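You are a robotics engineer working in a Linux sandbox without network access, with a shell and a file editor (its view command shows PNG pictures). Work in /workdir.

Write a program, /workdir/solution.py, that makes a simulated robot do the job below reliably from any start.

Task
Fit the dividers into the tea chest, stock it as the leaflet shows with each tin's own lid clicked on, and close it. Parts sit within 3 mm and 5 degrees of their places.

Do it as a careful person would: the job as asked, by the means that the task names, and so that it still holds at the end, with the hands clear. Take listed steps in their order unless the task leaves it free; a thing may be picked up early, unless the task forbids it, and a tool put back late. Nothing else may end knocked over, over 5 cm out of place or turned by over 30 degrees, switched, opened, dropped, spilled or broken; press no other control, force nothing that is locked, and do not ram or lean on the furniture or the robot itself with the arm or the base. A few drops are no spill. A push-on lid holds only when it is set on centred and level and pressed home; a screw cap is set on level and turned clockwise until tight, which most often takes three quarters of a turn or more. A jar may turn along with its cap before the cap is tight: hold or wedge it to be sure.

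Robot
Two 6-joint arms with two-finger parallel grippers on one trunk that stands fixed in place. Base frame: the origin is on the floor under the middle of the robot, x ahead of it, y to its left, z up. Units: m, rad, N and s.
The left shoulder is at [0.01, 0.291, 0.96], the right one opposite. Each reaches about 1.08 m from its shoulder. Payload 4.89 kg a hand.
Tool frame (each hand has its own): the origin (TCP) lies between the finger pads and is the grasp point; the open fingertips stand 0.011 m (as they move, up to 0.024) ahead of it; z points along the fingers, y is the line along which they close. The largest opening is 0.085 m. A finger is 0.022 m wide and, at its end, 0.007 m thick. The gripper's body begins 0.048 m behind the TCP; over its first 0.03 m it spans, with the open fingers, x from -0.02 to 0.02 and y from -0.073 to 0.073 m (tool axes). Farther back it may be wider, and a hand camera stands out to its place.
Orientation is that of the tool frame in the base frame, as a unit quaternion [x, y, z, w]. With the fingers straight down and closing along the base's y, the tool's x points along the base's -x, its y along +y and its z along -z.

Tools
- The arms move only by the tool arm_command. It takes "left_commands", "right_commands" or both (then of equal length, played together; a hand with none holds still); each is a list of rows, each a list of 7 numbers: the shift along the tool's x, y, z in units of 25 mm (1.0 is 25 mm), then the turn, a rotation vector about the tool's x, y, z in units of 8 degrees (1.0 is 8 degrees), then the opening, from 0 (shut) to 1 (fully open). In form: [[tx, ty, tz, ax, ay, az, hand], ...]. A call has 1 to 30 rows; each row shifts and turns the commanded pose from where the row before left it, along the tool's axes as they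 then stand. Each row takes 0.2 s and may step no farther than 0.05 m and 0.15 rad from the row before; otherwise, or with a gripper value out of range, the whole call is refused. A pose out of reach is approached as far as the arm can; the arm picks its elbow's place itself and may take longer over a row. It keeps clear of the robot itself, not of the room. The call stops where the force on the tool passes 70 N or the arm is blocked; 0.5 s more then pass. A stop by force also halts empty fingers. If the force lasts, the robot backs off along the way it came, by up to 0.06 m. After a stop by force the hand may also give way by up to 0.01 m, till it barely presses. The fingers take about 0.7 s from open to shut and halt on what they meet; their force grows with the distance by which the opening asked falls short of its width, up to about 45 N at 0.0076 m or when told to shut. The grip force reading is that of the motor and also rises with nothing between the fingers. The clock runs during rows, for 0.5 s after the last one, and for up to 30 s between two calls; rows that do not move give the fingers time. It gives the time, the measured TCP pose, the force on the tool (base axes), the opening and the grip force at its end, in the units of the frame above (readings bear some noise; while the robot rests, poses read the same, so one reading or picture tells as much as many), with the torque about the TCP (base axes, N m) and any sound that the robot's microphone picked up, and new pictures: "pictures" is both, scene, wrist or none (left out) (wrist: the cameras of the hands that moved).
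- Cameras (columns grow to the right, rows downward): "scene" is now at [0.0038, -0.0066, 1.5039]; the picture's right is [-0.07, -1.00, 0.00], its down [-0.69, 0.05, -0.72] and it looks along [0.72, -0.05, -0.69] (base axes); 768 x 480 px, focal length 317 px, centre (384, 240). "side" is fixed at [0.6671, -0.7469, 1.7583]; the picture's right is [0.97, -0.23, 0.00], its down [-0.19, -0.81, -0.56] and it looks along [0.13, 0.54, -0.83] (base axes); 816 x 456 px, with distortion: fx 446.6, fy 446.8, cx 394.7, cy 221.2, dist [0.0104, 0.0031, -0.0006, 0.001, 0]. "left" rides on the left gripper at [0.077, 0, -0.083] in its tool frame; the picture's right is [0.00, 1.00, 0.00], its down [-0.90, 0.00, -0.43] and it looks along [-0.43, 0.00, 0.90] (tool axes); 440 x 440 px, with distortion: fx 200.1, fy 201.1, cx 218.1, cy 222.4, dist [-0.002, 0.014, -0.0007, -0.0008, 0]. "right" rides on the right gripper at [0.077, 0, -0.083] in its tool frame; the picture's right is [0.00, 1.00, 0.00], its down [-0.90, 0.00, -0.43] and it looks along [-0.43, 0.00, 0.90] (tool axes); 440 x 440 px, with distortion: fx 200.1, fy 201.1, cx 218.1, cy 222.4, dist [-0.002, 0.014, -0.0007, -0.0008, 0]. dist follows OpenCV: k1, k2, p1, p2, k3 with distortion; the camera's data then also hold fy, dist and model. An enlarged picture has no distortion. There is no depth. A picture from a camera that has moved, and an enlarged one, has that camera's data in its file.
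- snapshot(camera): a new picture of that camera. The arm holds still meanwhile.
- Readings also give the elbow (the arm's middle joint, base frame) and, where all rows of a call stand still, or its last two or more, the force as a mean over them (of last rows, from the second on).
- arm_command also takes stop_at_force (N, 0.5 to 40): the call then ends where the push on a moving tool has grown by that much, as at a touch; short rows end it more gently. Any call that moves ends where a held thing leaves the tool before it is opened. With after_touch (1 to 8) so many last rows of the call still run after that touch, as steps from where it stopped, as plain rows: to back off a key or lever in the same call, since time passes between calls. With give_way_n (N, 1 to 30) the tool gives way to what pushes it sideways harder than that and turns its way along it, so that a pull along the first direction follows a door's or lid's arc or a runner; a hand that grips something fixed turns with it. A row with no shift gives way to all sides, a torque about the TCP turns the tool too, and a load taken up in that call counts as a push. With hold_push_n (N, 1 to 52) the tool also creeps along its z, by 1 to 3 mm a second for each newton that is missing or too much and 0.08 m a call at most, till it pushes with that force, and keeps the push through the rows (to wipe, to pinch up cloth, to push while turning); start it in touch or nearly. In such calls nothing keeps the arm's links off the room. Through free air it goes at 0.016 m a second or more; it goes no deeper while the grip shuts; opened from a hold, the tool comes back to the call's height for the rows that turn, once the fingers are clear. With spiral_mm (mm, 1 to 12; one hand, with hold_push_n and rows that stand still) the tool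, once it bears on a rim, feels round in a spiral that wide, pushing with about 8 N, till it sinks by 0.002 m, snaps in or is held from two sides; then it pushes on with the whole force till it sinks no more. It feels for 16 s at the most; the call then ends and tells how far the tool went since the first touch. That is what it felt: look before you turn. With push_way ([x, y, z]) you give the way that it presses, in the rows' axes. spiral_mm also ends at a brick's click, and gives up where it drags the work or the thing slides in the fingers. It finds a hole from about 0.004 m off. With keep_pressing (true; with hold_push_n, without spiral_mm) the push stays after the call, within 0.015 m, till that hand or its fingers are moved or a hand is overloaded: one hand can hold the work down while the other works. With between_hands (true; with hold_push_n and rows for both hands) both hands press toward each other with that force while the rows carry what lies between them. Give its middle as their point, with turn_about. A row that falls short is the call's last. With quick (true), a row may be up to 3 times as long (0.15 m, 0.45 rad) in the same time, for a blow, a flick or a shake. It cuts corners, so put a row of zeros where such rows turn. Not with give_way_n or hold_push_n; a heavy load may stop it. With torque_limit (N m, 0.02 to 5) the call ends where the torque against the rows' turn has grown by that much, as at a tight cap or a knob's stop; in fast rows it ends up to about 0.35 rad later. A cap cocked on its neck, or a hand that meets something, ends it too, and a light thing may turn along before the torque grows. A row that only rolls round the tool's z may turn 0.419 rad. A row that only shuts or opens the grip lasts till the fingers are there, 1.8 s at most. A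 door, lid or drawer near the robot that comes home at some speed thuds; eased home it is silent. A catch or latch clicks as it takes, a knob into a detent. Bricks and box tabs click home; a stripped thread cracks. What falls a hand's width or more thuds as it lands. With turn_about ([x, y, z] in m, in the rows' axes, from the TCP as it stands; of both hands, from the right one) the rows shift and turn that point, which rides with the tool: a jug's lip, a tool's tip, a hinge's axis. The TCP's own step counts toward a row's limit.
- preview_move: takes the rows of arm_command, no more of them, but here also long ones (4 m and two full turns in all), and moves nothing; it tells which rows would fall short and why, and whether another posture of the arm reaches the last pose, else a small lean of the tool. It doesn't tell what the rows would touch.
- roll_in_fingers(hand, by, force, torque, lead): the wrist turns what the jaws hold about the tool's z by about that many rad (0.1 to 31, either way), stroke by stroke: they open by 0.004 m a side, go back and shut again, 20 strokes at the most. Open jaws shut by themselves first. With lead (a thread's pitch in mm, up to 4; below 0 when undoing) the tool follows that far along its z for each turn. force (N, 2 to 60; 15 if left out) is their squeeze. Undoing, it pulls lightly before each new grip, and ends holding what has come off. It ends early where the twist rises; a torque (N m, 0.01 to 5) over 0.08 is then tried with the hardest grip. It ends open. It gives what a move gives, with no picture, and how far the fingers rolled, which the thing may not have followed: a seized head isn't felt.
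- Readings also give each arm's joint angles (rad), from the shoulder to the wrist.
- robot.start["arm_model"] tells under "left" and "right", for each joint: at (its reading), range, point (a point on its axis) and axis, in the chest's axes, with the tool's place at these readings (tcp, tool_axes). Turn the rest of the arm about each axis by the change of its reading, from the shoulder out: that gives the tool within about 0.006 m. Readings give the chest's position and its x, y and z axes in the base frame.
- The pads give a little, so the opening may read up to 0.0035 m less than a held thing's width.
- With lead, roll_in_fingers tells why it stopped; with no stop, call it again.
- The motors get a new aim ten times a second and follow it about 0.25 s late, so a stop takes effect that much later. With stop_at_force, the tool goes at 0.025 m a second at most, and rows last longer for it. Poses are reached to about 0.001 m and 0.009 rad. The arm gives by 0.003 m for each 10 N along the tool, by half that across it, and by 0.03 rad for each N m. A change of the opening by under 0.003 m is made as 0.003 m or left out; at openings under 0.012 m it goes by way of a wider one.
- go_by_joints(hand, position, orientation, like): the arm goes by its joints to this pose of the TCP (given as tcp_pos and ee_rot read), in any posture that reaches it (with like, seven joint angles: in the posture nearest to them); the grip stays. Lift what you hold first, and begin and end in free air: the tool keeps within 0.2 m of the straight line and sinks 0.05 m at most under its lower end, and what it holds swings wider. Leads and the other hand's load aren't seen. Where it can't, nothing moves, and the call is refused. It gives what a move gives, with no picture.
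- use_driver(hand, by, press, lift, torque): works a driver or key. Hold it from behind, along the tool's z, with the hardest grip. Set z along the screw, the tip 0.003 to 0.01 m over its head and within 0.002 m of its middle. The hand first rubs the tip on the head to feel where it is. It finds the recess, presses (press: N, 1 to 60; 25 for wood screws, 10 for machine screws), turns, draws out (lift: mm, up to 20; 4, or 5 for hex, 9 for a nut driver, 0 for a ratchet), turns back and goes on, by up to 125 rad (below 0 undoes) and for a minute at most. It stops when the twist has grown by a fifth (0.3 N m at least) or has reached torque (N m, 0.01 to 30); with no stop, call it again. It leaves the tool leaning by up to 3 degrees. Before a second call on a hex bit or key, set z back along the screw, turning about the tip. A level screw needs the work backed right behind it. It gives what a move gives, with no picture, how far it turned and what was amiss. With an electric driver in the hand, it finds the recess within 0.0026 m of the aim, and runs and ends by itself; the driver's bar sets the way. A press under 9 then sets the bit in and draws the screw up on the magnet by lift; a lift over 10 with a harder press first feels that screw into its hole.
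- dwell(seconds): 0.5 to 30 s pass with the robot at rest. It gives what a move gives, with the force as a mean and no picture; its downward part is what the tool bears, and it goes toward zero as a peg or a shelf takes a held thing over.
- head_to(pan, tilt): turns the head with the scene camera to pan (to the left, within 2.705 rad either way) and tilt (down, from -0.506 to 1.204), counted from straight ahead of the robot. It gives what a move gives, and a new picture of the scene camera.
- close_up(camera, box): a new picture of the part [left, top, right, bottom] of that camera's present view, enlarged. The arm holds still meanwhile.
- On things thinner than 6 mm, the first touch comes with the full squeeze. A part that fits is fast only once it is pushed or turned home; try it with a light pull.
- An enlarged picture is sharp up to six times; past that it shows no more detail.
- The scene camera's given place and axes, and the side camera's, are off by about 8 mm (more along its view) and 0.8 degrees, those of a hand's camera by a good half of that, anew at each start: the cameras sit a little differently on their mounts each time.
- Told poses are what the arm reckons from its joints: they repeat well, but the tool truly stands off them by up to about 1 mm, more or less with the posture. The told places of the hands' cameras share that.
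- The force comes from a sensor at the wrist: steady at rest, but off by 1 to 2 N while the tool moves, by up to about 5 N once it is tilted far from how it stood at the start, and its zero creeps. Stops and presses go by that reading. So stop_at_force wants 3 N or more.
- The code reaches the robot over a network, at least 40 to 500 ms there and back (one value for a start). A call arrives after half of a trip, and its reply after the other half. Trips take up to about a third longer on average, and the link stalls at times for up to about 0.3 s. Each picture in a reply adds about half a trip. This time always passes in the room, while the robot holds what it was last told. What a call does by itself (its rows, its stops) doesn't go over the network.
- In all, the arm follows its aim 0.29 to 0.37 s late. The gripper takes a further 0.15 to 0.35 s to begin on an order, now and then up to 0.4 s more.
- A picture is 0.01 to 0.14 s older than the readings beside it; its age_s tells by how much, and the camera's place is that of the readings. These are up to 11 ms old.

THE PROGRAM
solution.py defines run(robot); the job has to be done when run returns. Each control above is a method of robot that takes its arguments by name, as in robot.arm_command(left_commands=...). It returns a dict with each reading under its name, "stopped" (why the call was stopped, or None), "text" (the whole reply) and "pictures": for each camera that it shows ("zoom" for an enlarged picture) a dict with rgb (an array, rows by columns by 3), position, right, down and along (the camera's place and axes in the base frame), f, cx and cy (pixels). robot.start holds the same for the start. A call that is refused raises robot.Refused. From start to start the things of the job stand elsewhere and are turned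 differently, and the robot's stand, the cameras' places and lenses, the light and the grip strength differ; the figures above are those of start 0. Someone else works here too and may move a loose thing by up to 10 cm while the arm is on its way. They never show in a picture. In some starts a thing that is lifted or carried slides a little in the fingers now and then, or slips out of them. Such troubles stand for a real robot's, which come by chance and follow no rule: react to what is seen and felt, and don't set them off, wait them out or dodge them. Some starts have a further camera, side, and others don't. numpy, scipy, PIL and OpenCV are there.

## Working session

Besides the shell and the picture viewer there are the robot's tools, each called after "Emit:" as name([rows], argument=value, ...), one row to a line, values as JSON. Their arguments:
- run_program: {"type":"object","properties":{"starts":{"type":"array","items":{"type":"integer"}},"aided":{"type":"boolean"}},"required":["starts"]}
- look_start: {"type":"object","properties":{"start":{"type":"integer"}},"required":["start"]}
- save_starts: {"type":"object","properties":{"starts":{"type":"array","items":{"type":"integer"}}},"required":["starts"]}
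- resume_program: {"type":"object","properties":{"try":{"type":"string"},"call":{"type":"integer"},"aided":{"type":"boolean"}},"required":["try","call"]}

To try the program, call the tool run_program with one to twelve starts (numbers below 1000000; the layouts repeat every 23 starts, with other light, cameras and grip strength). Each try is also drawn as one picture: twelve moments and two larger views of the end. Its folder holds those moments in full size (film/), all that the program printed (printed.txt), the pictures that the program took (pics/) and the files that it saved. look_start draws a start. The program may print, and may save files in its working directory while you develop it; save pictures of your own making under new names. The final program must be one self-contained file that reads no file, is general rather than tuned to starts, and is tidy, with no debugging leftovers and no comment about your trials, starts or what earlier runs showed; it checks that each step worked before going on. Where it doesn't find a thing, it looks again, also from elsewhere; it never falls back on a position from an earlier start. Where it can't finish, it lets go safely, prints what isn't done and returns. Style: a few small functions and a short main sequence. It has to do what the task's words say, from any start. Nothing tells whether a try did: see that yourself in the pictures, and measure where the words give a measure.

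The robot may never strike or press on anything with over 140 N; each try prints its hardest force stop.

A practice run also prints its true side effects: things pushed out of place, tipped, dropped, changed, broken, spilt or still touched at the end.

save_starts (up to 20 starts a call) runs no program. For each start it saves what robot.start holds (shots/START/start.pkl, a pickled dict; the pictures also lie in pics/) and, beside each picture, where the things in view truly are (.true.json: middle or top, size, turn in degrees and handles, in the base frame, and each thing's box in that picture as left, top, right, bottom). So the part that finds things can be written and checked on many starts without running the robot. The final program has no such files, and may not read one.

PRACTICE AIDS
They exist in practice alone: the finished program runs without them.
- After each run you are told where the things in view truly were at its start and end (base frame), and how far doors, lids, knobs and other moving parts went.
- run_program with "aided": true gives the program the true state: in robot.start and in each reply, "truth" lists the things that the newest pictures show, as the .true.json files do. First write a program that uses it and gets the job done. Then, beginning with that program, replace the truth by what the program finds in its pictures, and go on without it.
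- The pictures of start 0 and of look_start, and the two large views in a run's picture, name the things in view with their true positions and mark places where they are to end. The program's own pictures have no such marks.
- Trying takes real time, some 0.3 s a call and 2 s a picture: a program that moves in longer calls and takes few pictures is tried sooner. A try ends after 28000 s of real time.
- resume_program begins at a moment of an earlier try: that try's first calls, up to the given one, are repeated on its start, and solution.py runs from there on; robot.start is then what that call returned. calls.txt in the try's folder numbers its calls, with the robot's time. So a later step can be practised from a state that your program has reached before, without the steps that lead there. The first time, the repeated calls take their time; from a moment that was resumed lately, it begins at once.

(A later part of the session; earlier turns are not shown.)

```bash
cd /workdir && grep -l "left the tool" runs/0{16,17,19,20}_*/log.txt | tr '\n' ' '; echo; grep -h "slipped out" runs/0{16,17,19,20}_*/log.txt | grep -E "(hover|take|feel|set_down) TROUBLE" | awk '{$2="";print}' | uniq -w 4; for a in "55 36 75" "56 165 192" "64 179 217"; do set -- $a; echo == $1; W=190 dev/lg 020_start$1 $2 $3 'survey|mark_votes|free_hands' | grep -vE 'fill -|fill 0.0|see \[[0-9]+, [0-9]+, '; done
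```

```text
runs/016_start24/log.txt runs/016_start32/log.txt runs/019_start47/log.txt runs/019_start48/log.txt runs/019_start52/log.txt runs/020_start58/log.txt runs/020_start61/log.txt 
85  set_down TROUBLE the short divider 3 slipped out
79  set_down TROUBLE the short divider 3 slipped out
172  set_down TROUBLE the green tea tin slipped out
78  feel TROUBLE the green tea tin slipped out
1070  hover TROUBLE the teal tea bag carton slipped out
== 55
36 fit long divider cpu 32 pics 20
37 take long divider[784.8 364.6 28.0 y-89.0]
37 best -> left cost 2.5 t0 open 20 F
40 see [19] rack [733.2 364.2 0.0 y-88.9] moved 0.8 0.1 fill 0.49 edges 0.85 
40 see [19] long divider [784.2 365.0 28.0 y-88.9] moved 0.1 0.0 fill 0.97 edges 0.78 TRUE [785. 365. 28.] y-89.0
40 best -> left cost 2.0 t0 open 20 F
42 feel -> short 0.5 err [-0.4 -0.3 0. ] 0.29 F [1.7, -0.5, 0.9] twist 0.06
43 take -> opening 4.0 force 33.2 grip [0.3 0.0 22.0 y180.0 t180.0]
43 set_down long divider
43 onward -> tool [886.8 79.0 52.0 y-91.2] drop 0.0 F
45 see [20] tea chest [886.5 79.6 37.0 y-91.2] moved 0.4 0.0 fill 0.97 edges 0.68 TRUE [887. 79. 37.] y-91.0
47 see [21, 22] tea chest [886.6 79.5 37.0 y-91.2] moved 0.3 0.0 fill 0.86 edges 0.68 TRUE [887. 79. 37.] y-91.0
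47 see [21, 22] tea chest [886.6 79.5 37.0 y88.8] moved 8.7 0.0 fill 0.86 edges 0.68 TRUE [887. 79. 37.] y-91.0
47 see [21, 22] tea chest [886.6 79.5 37.0 y88.8] moved 8.7 0.0 fill 0.86 edges 0.68 TRUE [887. 79. 37.] y-91.0
47 see [21, 22] tea chest [886.6 79.5 37.0 y88.8] moved 8.6 0.0 fill 0.86 edges 0.68 TRUE [887. 79. 37.] y-91.0
47 see [21, 22] tea chest [886.6 79.5 37.0 y88.8] moved 8.6 0.0 fill 0.86 edges 0.68 TRUE [887. 79. 37.] y-91.0
48 see [23] long divider [886.3 80.5 110.5 y-91.1 t0.2] moved 0.1 0.0 fill 0.84 edges 0.82 TRUE [886. 79. 104.] y-91.0
48 grip change [ 1.3 -0.5 0.4] turn -0.0 slid 1.4
48 onward -> tool [887.0 78.0 52.4 y-91.2] drop 0.0 F
49 hover -> F [0.5, -0.2, -0.3] twist 0.01
50 feel -> short 1.2 err [0.1 0.5 1.1] 0.37 F [1.2, 2.2, 3.0] twist -0.07
51 STOP r6 touchn [1.3, -0.4, 1.7] [0.0, 0.1, -0.5]
51 feel -> short 54.5 err [ 0.1 0.1 54.5] 0.61 F [1.3, -0.4, 1.7] twist -0.05
55 see [24] tea chest [887.0 77.4 37.0 y-91.2] moved 2.2 0.0 fill 0.90 edges 0.70 TRUE [887. 77. 37.] y-91.0
57 see [25, 26] tea chest [887.0 77.4 37.0 y-91.2] moved 2.2 0.0 fill 0.78 edges 0.69 TRUE [887. 77. 37.] y-91.0
57 see [25, 26] tea chest [887.0 77.4 37.0 y-91.2] moved 6.5 0.1 fill 0.78 edges 0.69 TRUE [887. 77. 37.] y-91.0
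57 see [25, 26] tea chest [887.0 77.4 37.0 y-91.2] moved 6.5 0.1 fill 0.78 edges 0.69 TRUE [887. 77. 37.] y-91.0
57 see [25, 26] tea chest [887.0 77.4 37.0 y-91.2] moved 6.1 0.2 fill 0.78 edges 0.69 TRUE [887. 77. 37.] y-91.0
57 see [25, 26] tea chest [887.0 77.4 37.0 y-91.2] moved 6.1 0.1 fill 0.78 edges 0.69 TRUE [887. 77. 37.] y-91.0
60 see [28] tea chest [887.0 77.3 37.0 y-91.2] moved 0.1 0.0 fill 0.84 edges 0.69 TRUE [887. 77. 37.] y-91.0
62 see [29, 30] tea chest [887.0 77.3 37.0 y-91.2] moved 0.1 0.0 fill 0.76 edges 0.71 TRUE [887. 77. 37.] y-91.0
63 see [27, 31] long divider [886.7 74.1 28.4 y-91.3 t2.1] moved 5.7 2.1 fill 0.21 edges 0.31 TRUE [887. 77. 76.] y-91.0 t9
63 find_again long divider cpu 48 pics 34
67 seek long divider(array([886.5, 79.6, 30. ]),)
73 seek -> [886.8 77.1 76.6 y88.8 t8.4]TRUE [887. 77. 76.] y-91.0 t9
73 take long divider[886.8 77.1 76.6 y88.8 t8.4]
73 best -> left cost 2.9 t8 open 20 F
== 56
165 see [71, 72] tea chest [851.6 101.2 37.0 y-104.1] moved 0.6 0.0 fill 0.77 edges 0.64 TRUE [851. 101. 37.] y-104.0
165 see [71, 72] tea chest [851.6 101.2 37.0 y-104.1] moved 6.2 0.2 fill 0.77 edges 0.61 TRUE [851. 101. 37.] y-104.0
165 see [71, 72] tea chest [851.6 101.2 37.0 y-104.1] moved 6.2 0.2 fill 0.77 edges 0.61 TRUE [851. 101. 37.] y-104.0
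165 see [71, 72] tea chest [851.5 101.2 37.0 y75.9] moved 6.8 0.5 fill 0.77 edges 0.61 TRUE [851. 101. 37.] y-104.0
165 see [71, 72] tea chest [851.5 101.2 37.0 y75.9] moved 6.8 0.5 fill 0.77 edges 0.61 TRUE [851. 101. 37.] y-104.0
166 see [73] short divider 2 [851.7 100.5 111.4 y-13.9 t0.7] moved 0.1 0.1 fill 0.68 edges 0.86 TRUE [852. 100. 111.] y166.0
166 grip change [-0.3 -0.2 -0.1] turn 0.6 slid 0.8
166 onward -> tool [823.6 108.3 52.0 y-14.1 t0.6] drop 0.0 F
167 hover -> F [-0.3, 0.3, 0.0] twist -0.07
168 feel -> short 1.8 err [0.3 0.1 1.7] 0.39 F [-3.5, 0.8, 3.7] twist -0.20
169 STOP r9 touchn [0.6, 0.1, 1.0] [-0.4, -0.8, -0.1]
169 feel -> short 45.0 err [ 0.6 0. 45. ] 0.57 F [0.6, 0.1, 1.0] twist -0.10
173 see [74] tea chest [852.4 101.2 37.0 y-104.1] moved 0.9 0.0 fill 0.82 edges 0.65 TRUE [852. 101. 37.] y-104.0
175 see [75, 76] tea chest [852.4 101.1 37.0 y-104.1] moved 0.9 0.0 fill 0.79 edges 0.67 TRUE [852. 101. 37.] y-104.0
175 see [75, 76] tea chest [852.4 101.1 37.0 y75.9] moved 7.0 0.1 fill 0.79 edges 0.66 TRUE [852. 101. 37.] y-104.0
175 see [75, 76] tea chest [852.4 101.1 37.0 y75.9] moved 7.0 0.1 fill 0.79 edges 0.66 TRUE [852. 101. 37.] y-104.0
175 see [75, 76] tea chest [852.4 101.1 37.0 y75.9] moved 7.2 0.1 fill 0.79 edges 0.66 TRUE [852. 101. 37.] y-104.0
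175 see [75, 76] tea chest [852.4 101.1 37.0 y75.9] moved 7.2 0.1 fill 0.79 edges 0.66 TRUE [852. 101. 37.] y-104.0
178 see [78] tea chest [852.5 100.8 37.0 y-104.1] moved 0.4 0.1 fill 0.85 edges 0.65 TRUE [852. 101. 37.] y-104.0
180 see [79, 80] tea chest [852.5 100.8 37.0 y-104.1] moved 0.4 0.1 fill 0.81 edges 0.67 TRUE [852. 101. 37.] y-104.0
180 see [79, 80] tea chest [852.5 100.8 37.0 y75.9] moved 6.8 0.3 fill 0.81 edges 0.65 TRUE [852. 101. 37.] y-104.0
180 see [79, 80] tea chest [852.5 100.8 37.0 y75.9] moved 6.8 0.3 fill 0.81 edges 0.65 TRUE [852. 101. 37.] y-104.0
180 see [79, 80] tea chest [852.5 100.8 37.0 y-104.1] moved 6.0 0.7 fill 0.81 edges 0.65 TRUE [852. 101. 37.] y-104.0
180 see [79, 80] tea chest [852.5 100.8 37.0 y-104.1] moved 6.0 0.7 fill 0.81 edges 0.65 TRUE [852. 101. 37.] y-104.0
181 see [77, 81] short divider 2 [851.2 101.4 25.5 y-14.9 t0.5] moved 4.5 1.0 fill 0.23 edges 0.25 TRUE [854. 101. 59.] y168.0 t35
181 find_again short divider 2 cpu 112 pics 84
185 seek short divider 2(array([851.5, 101.1, 30. ]),)
191 seek -> [853.5 100.6 59.0 y167.7 t34.8]TRUE [854. 101. 59.] y168.0 t35
191 take short divider 2[853.5 100.6 59.0 y167.7 t34.8]
191 best -> left cost 6.5 t25 open 20 F
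== 64
179 seek -> [732.6 -222.6 22.0 y44.8]TRUE [ 734. -222. 22.] y45.0
179 take short divider 3[732.6 -222.6 22.0 y44.8]
179 best -> right cost 4.5 t0 open 20 F
182 see [72] short divider 3 [732.9 -222.3 22.0 y44.9] moved 0.4 0.1 fill 0.95 edges 0.71 TRUE [ 734. -222. 22.] y45.0
182 best -> right cost 4.4 t0 open 20 F
184 feel -> short 0.9 err [-0.3 0.7 -0.3] 0.34 F [0.5, -0.1, 0.3] twist 0.05
185 take -> opening 4.0 force 23.0 grip [-28.7 0.0 21.6 y180.0 t180.0]
185 set_down short divider 3
185 onward -> tool [812.3 40.1 51.6 y4.3] drop 0.0 F
187 see [73] tea chest [836.1 99.3 37.0 y-85.6] moved 0.9 0.1 fill 0.75 edges 0.63 TRUE [837. 100. 37.] y-85.0
189 see [74, 75] tea chest [836.1 99.6 37.0 y-85.6] moved 0.6 0.1 fill 0.77 edges 0.61 TRUE [837. 100. 37.] y-85.0
189 see [74, 75] tea chest [836.1 99.6 37.0 y94.4] moved 6.2 0.5 fill 0.77 edges 0.58 TRUE [837. 100. 37.] y-85.0
189 see [74, 75] tea chest [836.1 99.6 37.0 y94.4] moved 6.2 0.5 fill 0.77 edges 0.58 TRUE [837. 100. 37.] y-85.0
189 see [74, 75] tea chest [836.1 99.6 37.0 y-85.6] moved 6.2 0.5 fill 0.77 edges 0.58 TRUE [837. 100. 37.] y-85.0
189 see [74, 75] tea chest [836.1 99.6 37.0 y-85.6] moved 6.2 0.5 fill 0.77 edges 0.58 TRUE [837. 100. 37.] y-85.0
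190 see [76] short divider 3 [842.0 41.7 111.4 y4.0 t0.4] moved 0.1 0.1 fill 0.67 edges 0.90 TRUE [843. 42. 111.] y4.0
190 grip change [ 0.1 -0.6 -0. ] turn 0.3 slid 0.8
190 onward -> tool [811.9 39.9 51.4 y4.4 t0.3] drop 0.0 F
191 hover -> F [0.7, 0.0, -0.3] twist 0.12
192 feel -> short 1.9 err [0. 0.4 1.9] 0.56 F [-2.2, -1.3, 2.9] twist -0.05
193 STOP r9 touch [-0.5, 0.1, -0.1] [0.7, -0.1, 0.3]
193 feel -> short 45.2 err [ 1.1 0.5 45.2] 0.42 F [0.7, -0.1, 0.3] twist -0.12
198 see [77] tea chest [836.4 95.5 37.0 y-85.2] moved 3.8 0.4 fill 0.73 edges 0.65 TRUE [836. 95. 37.] y-85.0
200 see [78, 79] tea chest [836.4 95.3 37.0 y-85.2] moved 4.0 0.4 fill 0.72 edges 0.61 TRUE [836. 95. 37.] y-85.0
200 see [78, 79] tea chest [836.4 95.3 37.0 y94.8] moved 4.5 0.7 fill 0.72 edges 0.59 TRUE [836. 95. 37.] y-85.0
200 see [78, 79] tea chest [836.4 95.3 37.0 y94.8] moved 4.5 0.7 fill 0.72 edges 0.59 TRUE [836. 95. 37.] y-85.0
200 see [78, 79] tea chest [836.4 95.3 37.0 y94.8] moved 4.4 0.7 fill 0.72 edges 0.59 TRUE [836. 95. 37.] y-85.0
200 see [78, 79] tea chest [836.4 95.3 37.0 y94.8] moved 4.4 0.7 fill 0.72 edges 0.59 TRUE [836. 95. 37.] y-85.0
203 see [81] tea chest [836.3 95.4 37.0 y-85.2] moved 0.2 0.0 fill 0.73 edges 0.67 TRUE [836. 95. 37.] y-85.0
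205 see [82, 83] tea chest [836.3 95.4 37.0 y-85.2] moved 0.2 0.0 fill 0.71 edges 0.64 TRUE [836. 95. 37.] y-85.0
205 see [82, 83] tea chest [836.3 95.4 37.0 y-85.2] moved 4.2 1.0 fill 0.71 edges 0.62 TRUE [836. 95. 37.] y-85.0
205 see [82, 83] tea chest [836.2 95.4 37.0 y-85.2] moved 4.2 1.0 fill 0.71 edges 0.62 TRUE [836. 95. 37.] y-85.0
205 see [82, 83] tea chest [836.2 95.4 37.0 y-85.2] moved 4.0 0.9 fill 0.71 edges 0.62 TRUE [836. 95. 37.] y-85.0
205 see [82, 83] tea chest [836.2 95.4 37.0 y-85.2] moved 4.0 0.9 fill 0.71 edges 0.62 TRUE [836. 95. 37.] y-85.0
206 see [80, 84] short divider 3 [839.1 46.5 29.0 y-2.0 t6.0] moved 5.4 8.9 fill 0.32 edges 0.10 TRUE [836. 96. 30.] y5.0
206 find_again short divider 3 cpu 117 pics 87
210 seek short divider 3(array([840.5, 41.4, 30. ]),)
216 seek -> [843.8 31.8 76.8 y-21.4 t89.7]TRUE [844. 31. 76.] y-21.0 t90
216 take short divider 3[843.8 31.8 76.8 y-21.4 t89.7]
216 best -> right cost 35.0 t20 open 60 final False
```

```bash
cd /workdir && wc -l src/*.py && cat build.sh && ls runs | tail -30
```

```text
  101 src/p1_geometry.py
  214 src/p2_things.py
  373 src/p3_vision.py
  264 src/p4_arm.py
  280 src/p5_bench.py
  155 src/p6_plan.py
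  337 src/p7_job.py
 1724 total
#!/bin/bash
# build.sh [final | STATEFILE [recover(0/1) [limit]]]
cd /workdir
cat src/p*.py > solution.py
if [ "$1" != final ]; then
  cat dev/hook.py >> solution.py
  echo "RESUME, RECOVER, LIMIT = '${1:+/workdir/$1}', ${2:-0}, ${3:-99}" >> solution.py
  echo "DRILL = '$DRILL'" >> solution.py
fi
python3 -m py_compile solution.py && wc -l solution.py
016_start26
016_start29
016_start32
016_start34
016_start46
017_start26
017_start32
017_start34
017_start37
017_start42
017_start46
018_start26
019_start47
019_start48
019_start49
019_start50
019_start51
019_start52
019_start53
019_start54
020_start55
020_start56
020_start57
020_start58
020_start59
020_start60
020_start61
020_start62
020_start63
020_start64
```

```bash
cd /workdir && cat src/p1*.py src/p2*.py src/p4*.py
```

```text
"""Fits the dividers into the tea chest, stocks it as the leaflet shows and closes it.

Lengths are in mm, with z counted from the table top. Poses are 4 x 4 matrices.
"""
from dataclasses import dataclass, field
from functools import lru_cache
from itertools import chain

import cv2
import numpy as np
from scipy.ndimage import grey_dilation
from scipy.optimize import least_squares, linear_sum_assignment
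from scipy.spatial.transform import Rotation

TABLE_TOP = np.array([0.0, 0.0, 740.0])
X, Y, Z = np.eye(3)
DEG = np.pi / 180
RANDOM = np.random.default_rng(0)


class Trouble(Exception):
    """A step did not go as planned."""


class NoRoom(Trouble):
    """The hand cannot get there."""


# ---------------------------------------------------------------- geometry

def pose(at=(0, 0, 0), turn=(0, 0, 0)):
    """One pose or many, from places and rotation vectors."""
    at, turn = np.broadcast_arrays(np.asarray(at, float), np.asarray(turn, float))
    T = np.zeros(at.shape[:-1] + (4, 4))
    T[..., :3, :3] = Rotation.from_rotvec(turn.reshape(-1, 3).copy()).as_matrix().reshape(at.shape + (3,))
    T[..., :3, 3], T[..., 3, 3] = at, 1
    return T


def spin(axis, degrees):
    return pose(turn=np.multiply.outer(np.asarray(degrees) * DEG, axis))


def raised(T, height):
    return pose(np.multiply.outer(height, Z)) @ T


def nudged(T, twist):
    """Poses shifted, and turned about their own origins, in the table's axes."""
    moved = pose(turn=twist[..., 3:]) @ T
    moved[..., :3, 3] = T[..., :3, 3] + twist[..., :3]
    return moved


def carried(T, points):
    """The points as they lie at each of the poses."""
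    return points @ np.swapaxes(T[..., :3, :3], -1, -2) + T[..., None, :3, 3]


def turn_between(A, B):
    """The rotation vector from pose A to pose B, in A's axes."""
    return Rotation.from_matrix(np.swapaxes(A[..., :3, :3], -1, -2) @ B[..., :3, :3]).as_rotvec()


def gap(A, B):
    """The distance between two poses, and the angle in degrees."""
    return length((A - B)[..., :3, 3]), np.arccos(np.clip(((A * B)[..., :3, :3].sum((-1, -2)) - 1) / 2, -1, 1)) / DEG


def slope(v):
    """The angle of a direction from straight up, in degrees."""
    return np.arccos(np.clip(v[..., 2], -1, 1)) / DEG


def unit(v):
    return v / np.maximum(np.linalg.norm(v, axis=-1, keepdims=True), 1e-9)


def length(v):
    return np.linalg.norm(v, axis=-1)


def grid(*axes):
    return np.stack(np.meshgrid(*axes, indexing='ij'), -1).reshape(-1, len(axes))


def spread(low, high, step):
    """Even steps from low to high, both included."""
    return np.linspace(low, high, int(np.ceil(abs(high - low) / step)) + 1)


def shell(xs, ys, zs, step):
    """Points on the faces of a box."""
    points = grid(*(spread(*span, step) for span in (xs, ys, zs)))
    return points[((points == points.min(0)) | (points == points.max(0))).any(1)]


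inv = np.linalg.inv
DOWN = spin(Y, 180)


# ---------------------------------------------------------------- the things

class Part:
    """A box, or a cylinder about z, with points on its edges and faces. bevel cuts off a box's corners at -y."""

    def __init__(self, size, at=(0, 0, 0), round=False, turn=(0, 0, 0), bevel=0):
        self.half, self.round, self.pose = np.array(size) / 2, round, pose(at, turn)
        angles = np.arange(0, 360, 10) if round else np.arange(45, 360, 90)
        ring = spin(Z, angles)[:, :3, 0] * self.half * (1 if round else np.sqrt(2))
        if bevel:
            ring = ring[[0, 1, 2, 2, 3, 3]] + bevel * np.array([0 * X, 0 * X, Y, X, -X, Y])
        sides = np.roll(ring, -1, 0) - ring
        up = self.half[2] * Z
        corners = np.concatenate([ring + up, ring - up])
        normals = np.concatenate([unit(np.cross(sides, Z)), [Z, -Z]])
        lines = [(a + h, d) for a, d in zip(ring, sides) for h in (up, -up)]
        lines += [] if round else [(a - up, 2 * up) for a in ring]
        step = np.clip(max(size) / 40, 2.5, 6)
        edges = [(a + t * d, unit(d)) for a, d in lines for t in middles(length(d), min(step, np.inf if round else length(d) / 6))]
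        self.corners, self.normals = carried(self.pose, corners), normals @ self.pose[:3, :3].T
        self.offsets = (self.corners @ self.normals.T).max(0)
        self.edges = carried(self.pose, np.array([e[0] for e in edges]))
        self.tangents = np.array([e[1] for e in edges]) @ self.pose[:3, :3].T

    def faces(self, step):
        """Points spread over the faces, and their normals scaled by the area they stand for."""
        points, areas = [], []
        for axis in ((2,) if self.round else (0, 1, 2)):
            spans = [middles(2 * h, step) * 2 * h - h if i != axis else [-h, h] for i, h in enumerate(self.half)]
            face = grid(*spans)
            area = np.sign(face) * np.eye(3)[axis] * 8 * self.half.prod() / self.half[axis] / len(face)
            inside = length(face[:, :2]) < (self.half[0] if self.round else np.inf)
            points, areas = points + [face[inside]], areas + [area[inside]]
        if self.round:
            girth, height = 2 * np.pi * self.half[0], 2 * self.half[2]
            angle, z = grid(360 * middles(girth, step), height * (middles(height, step) - 0.5)).T
            out = spin(Z, angle)[:, :3, 0]
            points, areas = points + [out * self.half[0] + np.outer(z, Z)], areas + [out * girth * height / len(z)]
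        return carried(self.pose, np.concatenate(points)), np.concatenate(areas) @ self.pose[:3, :3].T

    def contours(self, eye):
        """Edge points and their tangents, with a cylinder's flanks as they show from the eye."""
        if not self.round:
            return self.edges, self.tangents
        x, y, _ = carried(inv(self.pose), eye[None])[0]
        flank = np.arccos(min(1, self.half[0] / np.hypot(x, y)))
        angle, z = grid(np.arctan2(y, x) + np.array([-flank, flank]), middles(2 * self.half[2], 3) * 2 - 1).T
        points = carried(self.pose, np.column_stack([np.cos(angle), np.sin(angle), z]) * self.half)
        return np.concatenate([self.edges, points]), np.concatenate([self.tangents, 0 * points + self.pose[:3, 2]])

    def holds(self, points, grow):
        return (points @ self.normals.T < self.offsets + grow).all(-1)

    def hides(self, eye, points, grow):
        """Which points lie in or behind this part as seen from the eye."""
        room, rate = self.offsets + grow - self.normals @ eye, (points - eye) @ self.normals.T
        crossing = room / np.where(abs(rate) < 1e-9, 1e-9, rate)
        return np.where(rate < 0, crossing, 0).max(1) < np.minimum(np.where(rate >= 0, crossing, 1).min(1), 1)


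@dataclass
class Lines:
    """Points on edges that belong to no part, and the way they run."""
    points: np.ndarray
    way: np.ndarray

    def contours(self, eye):
        return self.points, 0 * self.points + self.way


def middles(span, step):
    """The middles of the equal pieces of a span, as shares of it."""
    count = int(np.ceil(span / step - 1e-6))
    return (np.arange(count) + 0.5) / count


def ring(radius, z):
    return spin(Z, np.arange(0, 360, 15))[:, :3, 0] * radius + z * Z


@dataclass(eq=False)
class Jaws:
    """Two faces for the fingers to close on, across y once they are turned by one of the turns.

    xs and zs are the ranges that the pads can touch, and places the xs to try. The grip is asked to close by squeeze.
    """
    width: float
    xs: tuple
    zs: tuple
    places: tuple
    turns: np.ndarray = field(default_factory=pose)
    squeeze: float = 9


class Shape:
    """A kind of thing.

    parts are solid, hull is what has its colour and outline what shows edges. paint names the points of the hull
    that have another colour, and shows the parts that could be mistaken for a thing of another colour. twins are
    the turns that change nothing, rests the ways it can lie and flips the turns that only its marks tell apart:
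    points on a mark, points beside it and the way they face. It may be let go as high as drop over its place.
    """

    def __init__(self, parts, step=15, hull=None, outline=None, paint=None, shows=None, twins=(0, 180),
                 rests=(0,), flips=(), marks=None, jaws=(), drop=1):
        self.parts, self.outline, self.shows = parts, outline or parts, shows or {}
        self.flips, self.marks, self.jaws, self.drop = flips, marks, jaws, drop
        self.corners = np.concatenate([part.corners for part in parts])
        self.top = parts[0].corners[parts[0].corners[:, 2] > parts[0].corners[:, 2].max() - 0.1]
        self.twins, self.rests = spin(Z, twins), self.standing(spin(X, rests))
        self.radius = length(self.corners).max()
        self.skin, self.areas = map(np.concatenate, zip(*(part.faces(step) for part in hull or parts)))
        self.paint = paint(self.skin) if paint else np.full(len(self.skin), '')

    def standing(self, T):
        """The poses raised or lowered till the shape touches the table."""
        return raised(T, -carried(T, self.corners)[..., 2].min(-1))

    def lying(self, T):
        """The nearest pose in which the shape lies flat on the table."""
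        axis = T[:3, abs(T[2, :3]).argmax()]
        up = axis * np.sign(axis[2])
        return self.standing(nudged(T, np.r_[0, 0, 0, unit(np.cross(up, Z)) * slope(up) * DEG]))


def chest_shape():
    walls = [Part((250, 11, 74), s * 61.5 * Y) for s in (1, -1)] + [Part((11, 112, 74), s * 119.5 * X) for s in (1, -1)]
    label, on_label = Part((84, 4, 28), (0, -67, 2)), grid([-34, -28, 28, 34], [-67.5], [-6, -3, 7, 10])
    return Shape([Part((250, 134, 8), -33 * Z)] + walls, 15, [BOX], [BOX, Part((228, 112, 66), 4 * Z)],
                 lambda p: np.where((abs(p[:, :2]) < (114, 56)).all(1), 'stock', ''),
                 {'yellow': [label], 'tan': [label]}, flips=[spin(Z, 180)],
                 marks=(on_label, on_label + np.outer(np.sign(on_label[:, 0]), 20 * X), -Y))


def cover_shape():
    slab, knob = Part((250, 134, 10), -8 * Z), Part((24, 24, 12), 11 * Z, round=True)
    frame = [Part((250, 19, 10), (0, y, -8)) for y in (-57.5, 57.5)] + [Part((20, 96, 10), (x, 0, -8)) for x in (-115, 0, 115)]
    cleats = [Part((8, 110, 4), (x, 0, -15)) for x in (-109, 109)]
    return Shape([slab, knob] + cleats, 12, frame + [knob], [slab, knob], lambda p: np.where(p[:, 2] > 0, 'yellow', ''),
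                 {'white': [slab], 'yellow': [knob]}, jaws=[Jaws(24, (0, 0), (5, 17), [0], spin(Z, range(0, 180, 15)))])


def leaflet_shape():
    def board(y, height):
        return Part((420, height, 1), (SLANT @ pose(y * Y))[:3, 3], turn=60 * DEG * X)

    def paint(points):
        on_sheet = carried(inv(SLANT), points)[:, None, :2]
        dark = (abs(on_sheet - [(-133, 68), (0, -100), (133, -103)]) < [(36, 20), (42, 24), (58, 32)]).all(2).any(1)
        return np.where(dark, 'wood', '')

    parts = [board(y, 30) for y in range(-135, 136, 30)] + [Part((420, 180, 6), (0, 15, 3))]
    return Shape(parts, 18, [board(0, 300)], [board(0, 300)], paint, dict.fromkeys(('white', 'wood', 'tan'), parts), twins=[0])


def divider_shape(span, slots, slot_z, places):
    on_slot = grid(slots, [-2], slot_z + np.array([-4, 0, 4]))
    plate = Part((span, 44, 4), turn=90 * DEG * X, bevel=3)
    mouths = Lines(grid(np.add.outer(slots, (-4.3, 4.3)).ravel(), spread(-1.2, 1.2, 0.5), [22 * np.sign(slot_z)]), Y)
    ends = Lines(grid((-span / 2, span / 2), spread(-1.5, 1.5, 0.25), [22]), Y)
    return Shape([plate], 8, outline=[plate, mouths, ends], rests=(0, 90), flips=[spin(X, 180)],
                 marks=(on_slot, on_slot + 9 * X, -Y),
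                 jaws=[Jaws(4, (-55, 55), (-22, 22), places), Jaws(44, (-50, 50), (-2, 2), [-29, 29], spin(X, 90))])


def rack_shape(members):
    """The rack with the dividers that stand in it."""
    plates = [Part(2 * part.half, at, turn=90 * DEG * X, bevel=3) for part, at in members]
    return Shape([RACK_BASE] + plates, 10, plates or None, plates or None, twins=[0])


def room_shape(near, right, far):
    """What stands around a table with these edges: the cabinet at its right and the wall behind it."""
    parts = [Part((600, 200, 200), (far - 240, right - 190, 100)), Part((60, 1700, 600), (far + 40, 50, 300))]
    beside = Part((700, 300, 1), (far - 150, right - 160, 0))
    return Shape(parts, 200, shows={'wood': [Part((30, 1700, 40), (near - 20, 50, -20))], 'white': [parts[1], beside]})


BOX, RACK_BASE, SLANT = Part((250, 134, 74)), Part((90, 142, 20), 10 * Z), pose(136 * Z) @ spin(X, 60)
CHEST, COVER, LEAFLET = chest_shape(), cover_shape(), leaflet_shape()
LONG, SHORT = divider_shape(234, [-58, 0, 58], 13, [-29, 0, 29]), divider_shape(118, [0], -13, [-29, 29])
TIN_BODY = Part((46, 46, 55.8), round=True)
TIN = Shape([TIN_BODY], 6, outline=[TIN_BODY, Part((44, 44, 0.01), 27.9 * Z, round=True)],
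            paint=lambda p: np.where(p[:, 2] > 27.8, 'tea', ''),
            twins=range(0, 360, 15), rests=(0, 90, 180), jaws=[Jaws(46, (0, 0), (-28, 28), (-7, -3.5, 0, 3.5, 7))], drop=18)
LID = Shape([Part((50.4, 50.4, 10.7), round=True)], 5, twins=range(0, 360, 15), rests=(0, 65), flips=[spin(X, 180)],
            marks=(ring(20, -5.3), ring(8, -5.3), -Z),
            jaws=[Jaws(51.5, (-2.5, 2.5), (-5.5, 4.5), (-9, -6, -3, 0, 3, 6, 9))], drop=20)
CARTON = Shape([Part((48.7, 48.7, 59.6))], 7, twins=range(0, 360, 90), rests=(0, 90), flips=[spin(X, 180)],
               marks=(ring(12.5, 29.8), ring(17, 29.8), Z),
               jaws=[Jaws(49, (-24, 24), (-30, 30), range(-12, 13, 4), squeeze=2.7)], drop=32)
RACK_SLOTS, CELLS = [(0, y, 28) for y in (51, 17, -17, -51)], (-87, -29, 29, 87)
TIN_COLOURS, CARTON_COLOURS = ('red', 'yellow', 'green', 'blue'), ('white', 'orange', 'teal', 'purple')


@dataclass(eq=False)
class Thing:
    """pose is None till it has been seen; host is what it sits in; seat is its place in the chest's frame."""
    name: str
    shape: Shape
    colour: str = ''
    pose: np.ndarray = None
    host: 'Thing' = None
    seat: np.ndarray = None

    @property
    def at(self):
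        return self.pose[:3, 3]

    @property
    def corners(self):
        return carried(self.pose, self.shape.corners)


# ---------------------------------------------------------------- the arms

FULL_OPENING, CLEARANCE = 85.0, 14
HAND_BODY = [((-22, 22), (-75, 75), (-90, -48)),      # knuckles
             ((-45, 45), (-45, 45), (-200, -80)),     # body
             ((40, 102), (-26, 26), (-125, -78)),     # camera
             ((-59, -40), (-20, 20), (-127, -79))]    # plug
BODY_POINTS = np.concatenate([shell(*box, 13) for box in HAND_BODY])
JOINT_BALL = 62 * unit(shell((-1, 1), (-1, 1), (-1, 0), 0.5))


def fingertip(width):
    """How far the fingertips stand ahead of the TCP at this opening."""
    return np.sqrt(57.5 ** 2 - (width / 2 - 5.6) ** 2) - 33


def finger_boxes(width):
    """Pad, backing and link of both fingers, in the tool frame."""
    y, z = width / 2, fingertip(width)
    one = [((-11, 11), (y, y + 7), (z - 37, z)), ((-7, 7), (y + 7, y + 12.5), (z - 45, z - 7)),
           ((-19, 19), (y, y + 35), (-60, z - 42))]
    return one + [(xs, (-ys[1], -ys[0]), zs) for xs, ys, zs in one]


def hand_points(width):
    fingers = [shell(*box, 9 if i % 3 == 2 else 3.7) for i, box in enumerate(finger_boxes(width))]
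    return np.concatenate(fingers + [BODY_POINTS])


def hand_edges(width):
    """Few points that stand for the hand where it comes from above: the edges of its boxes."""
    points = []
    for i, box in enumerate(finger_boxes(width) + HAND_BODY):
        every = shell(*box, 4 if i in (0, 1, 3, 4) else 13)
        on_edge = ((every == every.min(0)) | (every == every.max(0))).sum(1) >= 2
        points.append(every[on_edge & (every[:, 2] > box[2][1] - (15 if i < 6 else 45))])
    return np.concatenate(points)


@lru_cache
def hand_shape(width, blocks=2):
    """The fingers and so many blocks of the hand's body."""
    return Shape([Part(np.ptp(box, axis=1), np.mean(box, axis=1)) for box in finger_boxes(width) + HAND_BODY[:blocks]], 99)


class Ground:
    """A height map of the things on the table, each grown sideways by a margin."""
    LOW, HIGH = np.array([400, -800]), np.array([1350, 900])

    def __init__(self, things, margin):
        self.cell = 0.5 if margin < 4 else 2.0
        self.heights = np.zeros(((self.HIGH - self.LOW) / self.cell).astype(int)[::-1], np.float32)
        solids = [carried(t.pose, part.corners) for t in things for part in t.shape.parts]
        for corners in sorted(solids, key=lambda c: c[:, 2].max()):
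            outline = cv2.convexHull(np.rint(16 * (corners[:, :2] - self.LOW) / self.cell).astype(np.int32))
            top = float(corners[:, 2].max())
            cv2.fillConvexPoly(self.heights, outline, top, shift=4)
            cv2.polylines(self.heights, [outline], True, top, max(1, round(2 * margin / self.cell)), shift=4)

    def cells(self, points):
        cell = np.rint((np.clip(points[..., :2], self.LOW, self.HIGH - 2) - self.LOW) / self.cell).astype(int)
        return cell[..., 1], cell[..., 0]

    def at(self, points):
        return self.heights[self.cells(points)]

    def lack(self, points):
        """How far each set of points has to rise to be clear."""
        return (self.at(points) - points[..., 2]).max(-1)


def sweep(A, B, turns=0, via=(0, 0, 0), spacing=8):
    """Closely spaced poses from A to B: a turn about the vertical and a tilt, on a line bent by via."""
    D = B[:3, :3] @ A[:3, :3].T
    yaw = np.arctan2(D[1, 0] - D[0, 1], D[0, 0] + D[1, 1]) + 2 * np.pi * turns
    tilt = Rotation.from_matrix(pose(turn=-yaw * Z)[:3, :3] @ D).as_rotvec()
    a, b = A[:3, 3], B[:3, 3]
    n = max((length(b - a) + 2 * length(via)) / spacing, (abs(yaw) + length(tilt)) / 0.03, 1)
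    t = np.linspace(0, 1, int(n) + 2)[:, None]
    path = pose(turn=t * yaw * Z) @ pose(turn=t * tilt) @ A
    path[:, :3, 3] = a + t * (b - a) + np.sin(np.pi * t) * via
    return path


class Arm:
    """One UR5e arm with its gripper."""

    def __init__(self, robot, side):
        self.robot, self.side, self.reading = robot, side, robot.start
        self.mirror = np.array([1, -1 if side == 'left' else 1, 1])
        self.base = 1000 * np.add(robot.start['chest position'], robot.start['arm_model'][side]['point'][0]) - TABLE_TOP
        self.home = pose(self.base + (400, -90 * self.mirror[1], 130)) @ DOWN
        self.width, self.snaps = FULL_OPENING, 0
        self.load = self.jaws = self.grip = None
        self.aim, self.eye = self.pose, Eye(robot, side, self)

    @property
    def pose(self):
        return pose(1000 * np.array(self.reading[self.side + '_tcp_pos']) - TABLE_TOP,
                    Rotation.from_quat(self.reading[self.side + '_ee_rot']).as_rotvec())

    @property
    def opening(self):
        return 1000 * self.reading[self.side + '_opening']

    @property
    def twist(self):
        """The torque about the line along which the fingers close, in N m."""
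        return self.pose[:3, 1] @ self.reading[self.side + '_wrist_torque']

    @property
    def hand(self):
        return Thing('hand', hand_shape(max(0, round(self.opening))), pose=self.pose)

    def posture(self, T):
        """For tool poses: the strain (inf out of reach), the wrist's roll and the places of its last joints."""
        x, z = T[..., :3, 0] * self.mirror, T[..., :3, 2] * self.mirror
        wrist = (T[..., :3, 3] - self.base) * self.mirror - 242 * z
        pan = np.arctan2(wrist[..., 1], wrist[..., 0]) - np.arcsin(134 / np.maximum(length(wrist[..., :2]), 135))
        aside = np.stack([-np.sin(pan), np.cos(pan), 0 * pan], -1)
        back = unit(np.cross(aside, z))
        forearm = wrist + 100 * back - 134 * aside
        roll = np.arctan2((np.cross(back, x) * z).sum(-1), (back * x).sum(-1))
        reach = length(forearm)
        able = (reach < 812) & (reach > 230) & (abs(roll) < 2.9) & (abs((aside * z).sum(-1)) < 0.95)
        strain = (np.maximum(reach - 785, 0) / 20) ** 2 + 3 * np.maximum(abs(roll) - 2.5, 0)
        joints = np.stack([wrist, wrist + 100 * back, forearm, 0.87 * forearm], -2)
        return np.where(able, strain, np.inf), roll, joints * self.mirror + self.base

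    def lack(self, ground, T, points):
        """How far tool poses have to rise till these points of the tool and the wrist are clear."""
        balls = self.posture(T)[2][..., None, :] + JOINT_BALL
        return np.maximum(ground.lack(carried(T, points)), ground.lack(balls).max(-1))

    def route(self, start, goal, ground, points):
        """The cheapest way up, across and down, as legs of poses; None where there is none, unless it leads home."""
        inward = unit((self.base - (start + goal)[:3, 3] / 2) * (1, 1, 0))
        best, least = None, np.inf
        for bend, turns in grid((0, 60, 150), (0, 1, -1)):
            line = sweep(start, goal, turns, bend * inward)
            if abs(np.diff(self.posture(line)[1])).max() > 1:
                continue
            z, lack, steps = line[:, 2, 3], self.lack(ground, line, points) + CLEARANCE, np.arange(len(line))
            for ramp in (1, 4):
                heights = (np.where(lack > 0, z + lack, -np.inf) - ramp * abs(steps - steps[:, None])).max(1)
                path = raised(line, np.maximum(heights - z, 0))
                strain = np.minimum(self.posture(path)[0], 99 if goal is self.home else np.inf)
                cost = 3 * max(lack.max(), 0) + bend + len(path) + 10 * ramp + 10 * strain.max() + strain.sum() / 10
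                if cost < least:
                    best, least = [sweep(start, path[0]), path, sweep(path[-1], goal)], cost
        return best

    def send(self, rows, **options):
        self.reading = self.robot.arm_command(**{self.side + '_commands': rows}, **options)
        distance, angle = gap(self.pose, self.aim)
        if self.reading['stopped'] or 'hold_push_n' in options or distance > 1.6 or angle > 0.8:
            self.aim = self.pose
        self.snaps += any('heard' in line and 'snap' in line for line in self.reading['text'].splitlines())
        if self.load:
            self.load.pose = self.pose @ self.grip
            if 'left the tool' in (self.reading['stopped'] or '') or self.opening < max(self.jaws.width - 6, 2):
                slipped, self.load = self.load, None
                raise Trouble(f'the {slipped.name} slipped out')
        return self.reading['stopped']

    def still(self, count):
        return [[0.0] * 6 + [float(self.width / FULL_OPENING)]] * count

    def rows(self, poses):
        """The rows that lead from the aim through the poses."""
        poses = np.array([self.aim, *poses])
        shifts, turns = (inv(poses[:-1]) @ poses[1:])[:, :3, 3] / 25, turn_between(poses[:-1], poses[1:]) / (8 * DEG)
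        return np.column_stack([shifts, turns, np.full(len(turns), self.width / FULL_OPENING)]).tolist()

    def follow(self, legs, step, **options):
        """Moves along the legs, pausing at their ends; gives the reason where it was stopped."""
        stations = []
        for leg in legs:
            moved = length(np.diff(leg[:, :3, 3], axis=0)).max() / step
            turned = length(turn_between(leg[:-1], leg[1:])).max() / 0.12
            if (len(leg) - 1) * max(moved, turned) > 0.002:
                stride = max(1, int(1 / max(moved, turned)))
                stations += list(leg[stride:-1:stride]) + [leg[-1]] * 2
        for first in range(0, len(stations), 29):
            some = stations[first:first + 29]
            rows, self.aim = self.rows(some), some[-1]
            if stopped := self.send(rows + self.still(1), **options):
                return stopped
        return None

    def go(self, goal):
        self.follow_through([sweep(self.aim, goal)])

    def follow_through(self, legs):
        if stopped := self.follow(legs, 25 if self.load else 40):
            raise Trouble(stopped)

    def feel(self, goal, force):
        """Goes slowly toward the goal till it touches something; gives how far short it ended."""
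        stopped = self.follow([sweep(self.aim, goal, spacing=3)], 3, stop_at_force=force)
        if stopped and 'as much as was asked' not in stopped:
            raise Trouble(stopped)
        return gap(self.pose, goal)[0]

    def bear_down(self, force, motion=None):
        """Pushes straight down with the force, then makes the motion under it."""
        rows = self.still(8)
        if motion is not None:
            path = sweep(self.aim, motion @ self.aim, spacing=0.5)
            rows += self.rows(path[np.linspace(0, len(path) - 1, 11).astype(int)][1:]) + self.still(1)
        self.send(rows, hold_push_n=force, push_way=(-self.aim[2, :3]).tolist())

    def set_width(self, width):
        self.width = float(np.clip(width, 0, FULL_OPENING))
        self.send(self.still(4))

    def release(self, width):
        self.load = None
        self.set_width(width)

    def outline(self):
        """Points on the hand and on what it holds, in the tool frame."""
        points = hand_points(max(self.opening, self.width, 0))
        if self.load:
            edges = np.concatenate([part.edges for part in self.load.shape.parts] + [self.load.shape.skin])
            points = np.concatenate([points, carried(self.grip, edges)])
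        return points

    def ground(self, things):
        return Ground([thing for thing in things if thing is not self.load], 10)

    def above(self, T, things, least=0):
        """The pose drawn upward, in the plane between the jaws, till it is clear of the things."""
        way = unit(Z - T[2, 1] * T[:3, 1])
        poses = pose(np.outer(np.arange(least, 240, 3), way)) @ T
        clear = self.lack(self.ground(things), poses, self.outline()) <= -CLEARANCE
        return poses[clear.argmax() if clear.any() else -1]

    def travel(self, goal, things):
        """Goes over the things to the goal, by way of home if need be."""
        ground, points = self.ground(things), self.outline()
        for stops in ([self.aim, goal], [self.aim, self.home, goal]):
            routes = [self.route(A, B, ground, points) for A, B in zip(stops, stops[1:])]
            if all(routes):
                return self.follow_through(sum(routes, []))
        raise NoRoom(f'no way for the {self.side} arm')

    def aims(self, target):
        """Tool poses at the target in many orientations, and a cost that is low for upright ones."""
        outward = np.arctan2(*(target - self.base)[1::-1]) / DEG
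        swing, lean, yaw = grid(np.arange(-90, 91, 30), np.arange(0, 61, 6), np.arange(0, 360, 15)).T
        return pose(target) @ spin(Z, outward + swing) @ spin(Y, -lean) @ spin(Z, yaw) @ DOWN, lean / 20 + abs(swing) / 200

    def viewpoint(self, target, distance, things, liking=lambda T: 0):
        """A tool pose from which the hand's camera sees the target clear of the fingers."""
        T, cost = self.aims(target)
        T = T @ pose(-self.eye.mount[:3, 3] - distance * unit(Z - 0.14 * X))
        cost += self.posture(T)[0] + self.posture(raised(T, 40))[0] / 4 + liking(T)
        cost[(T[:, 2, 3] < 125) | (lacks(self, T, cost, self.ground(things), [FULL_OPENING]) > -20)] = np.inf
        if not np.isfinite(cost.min()):
            raise NoRoom(f'no viewpoint for the {self.side} arm')
        return T[np.argmin(cost)]
```

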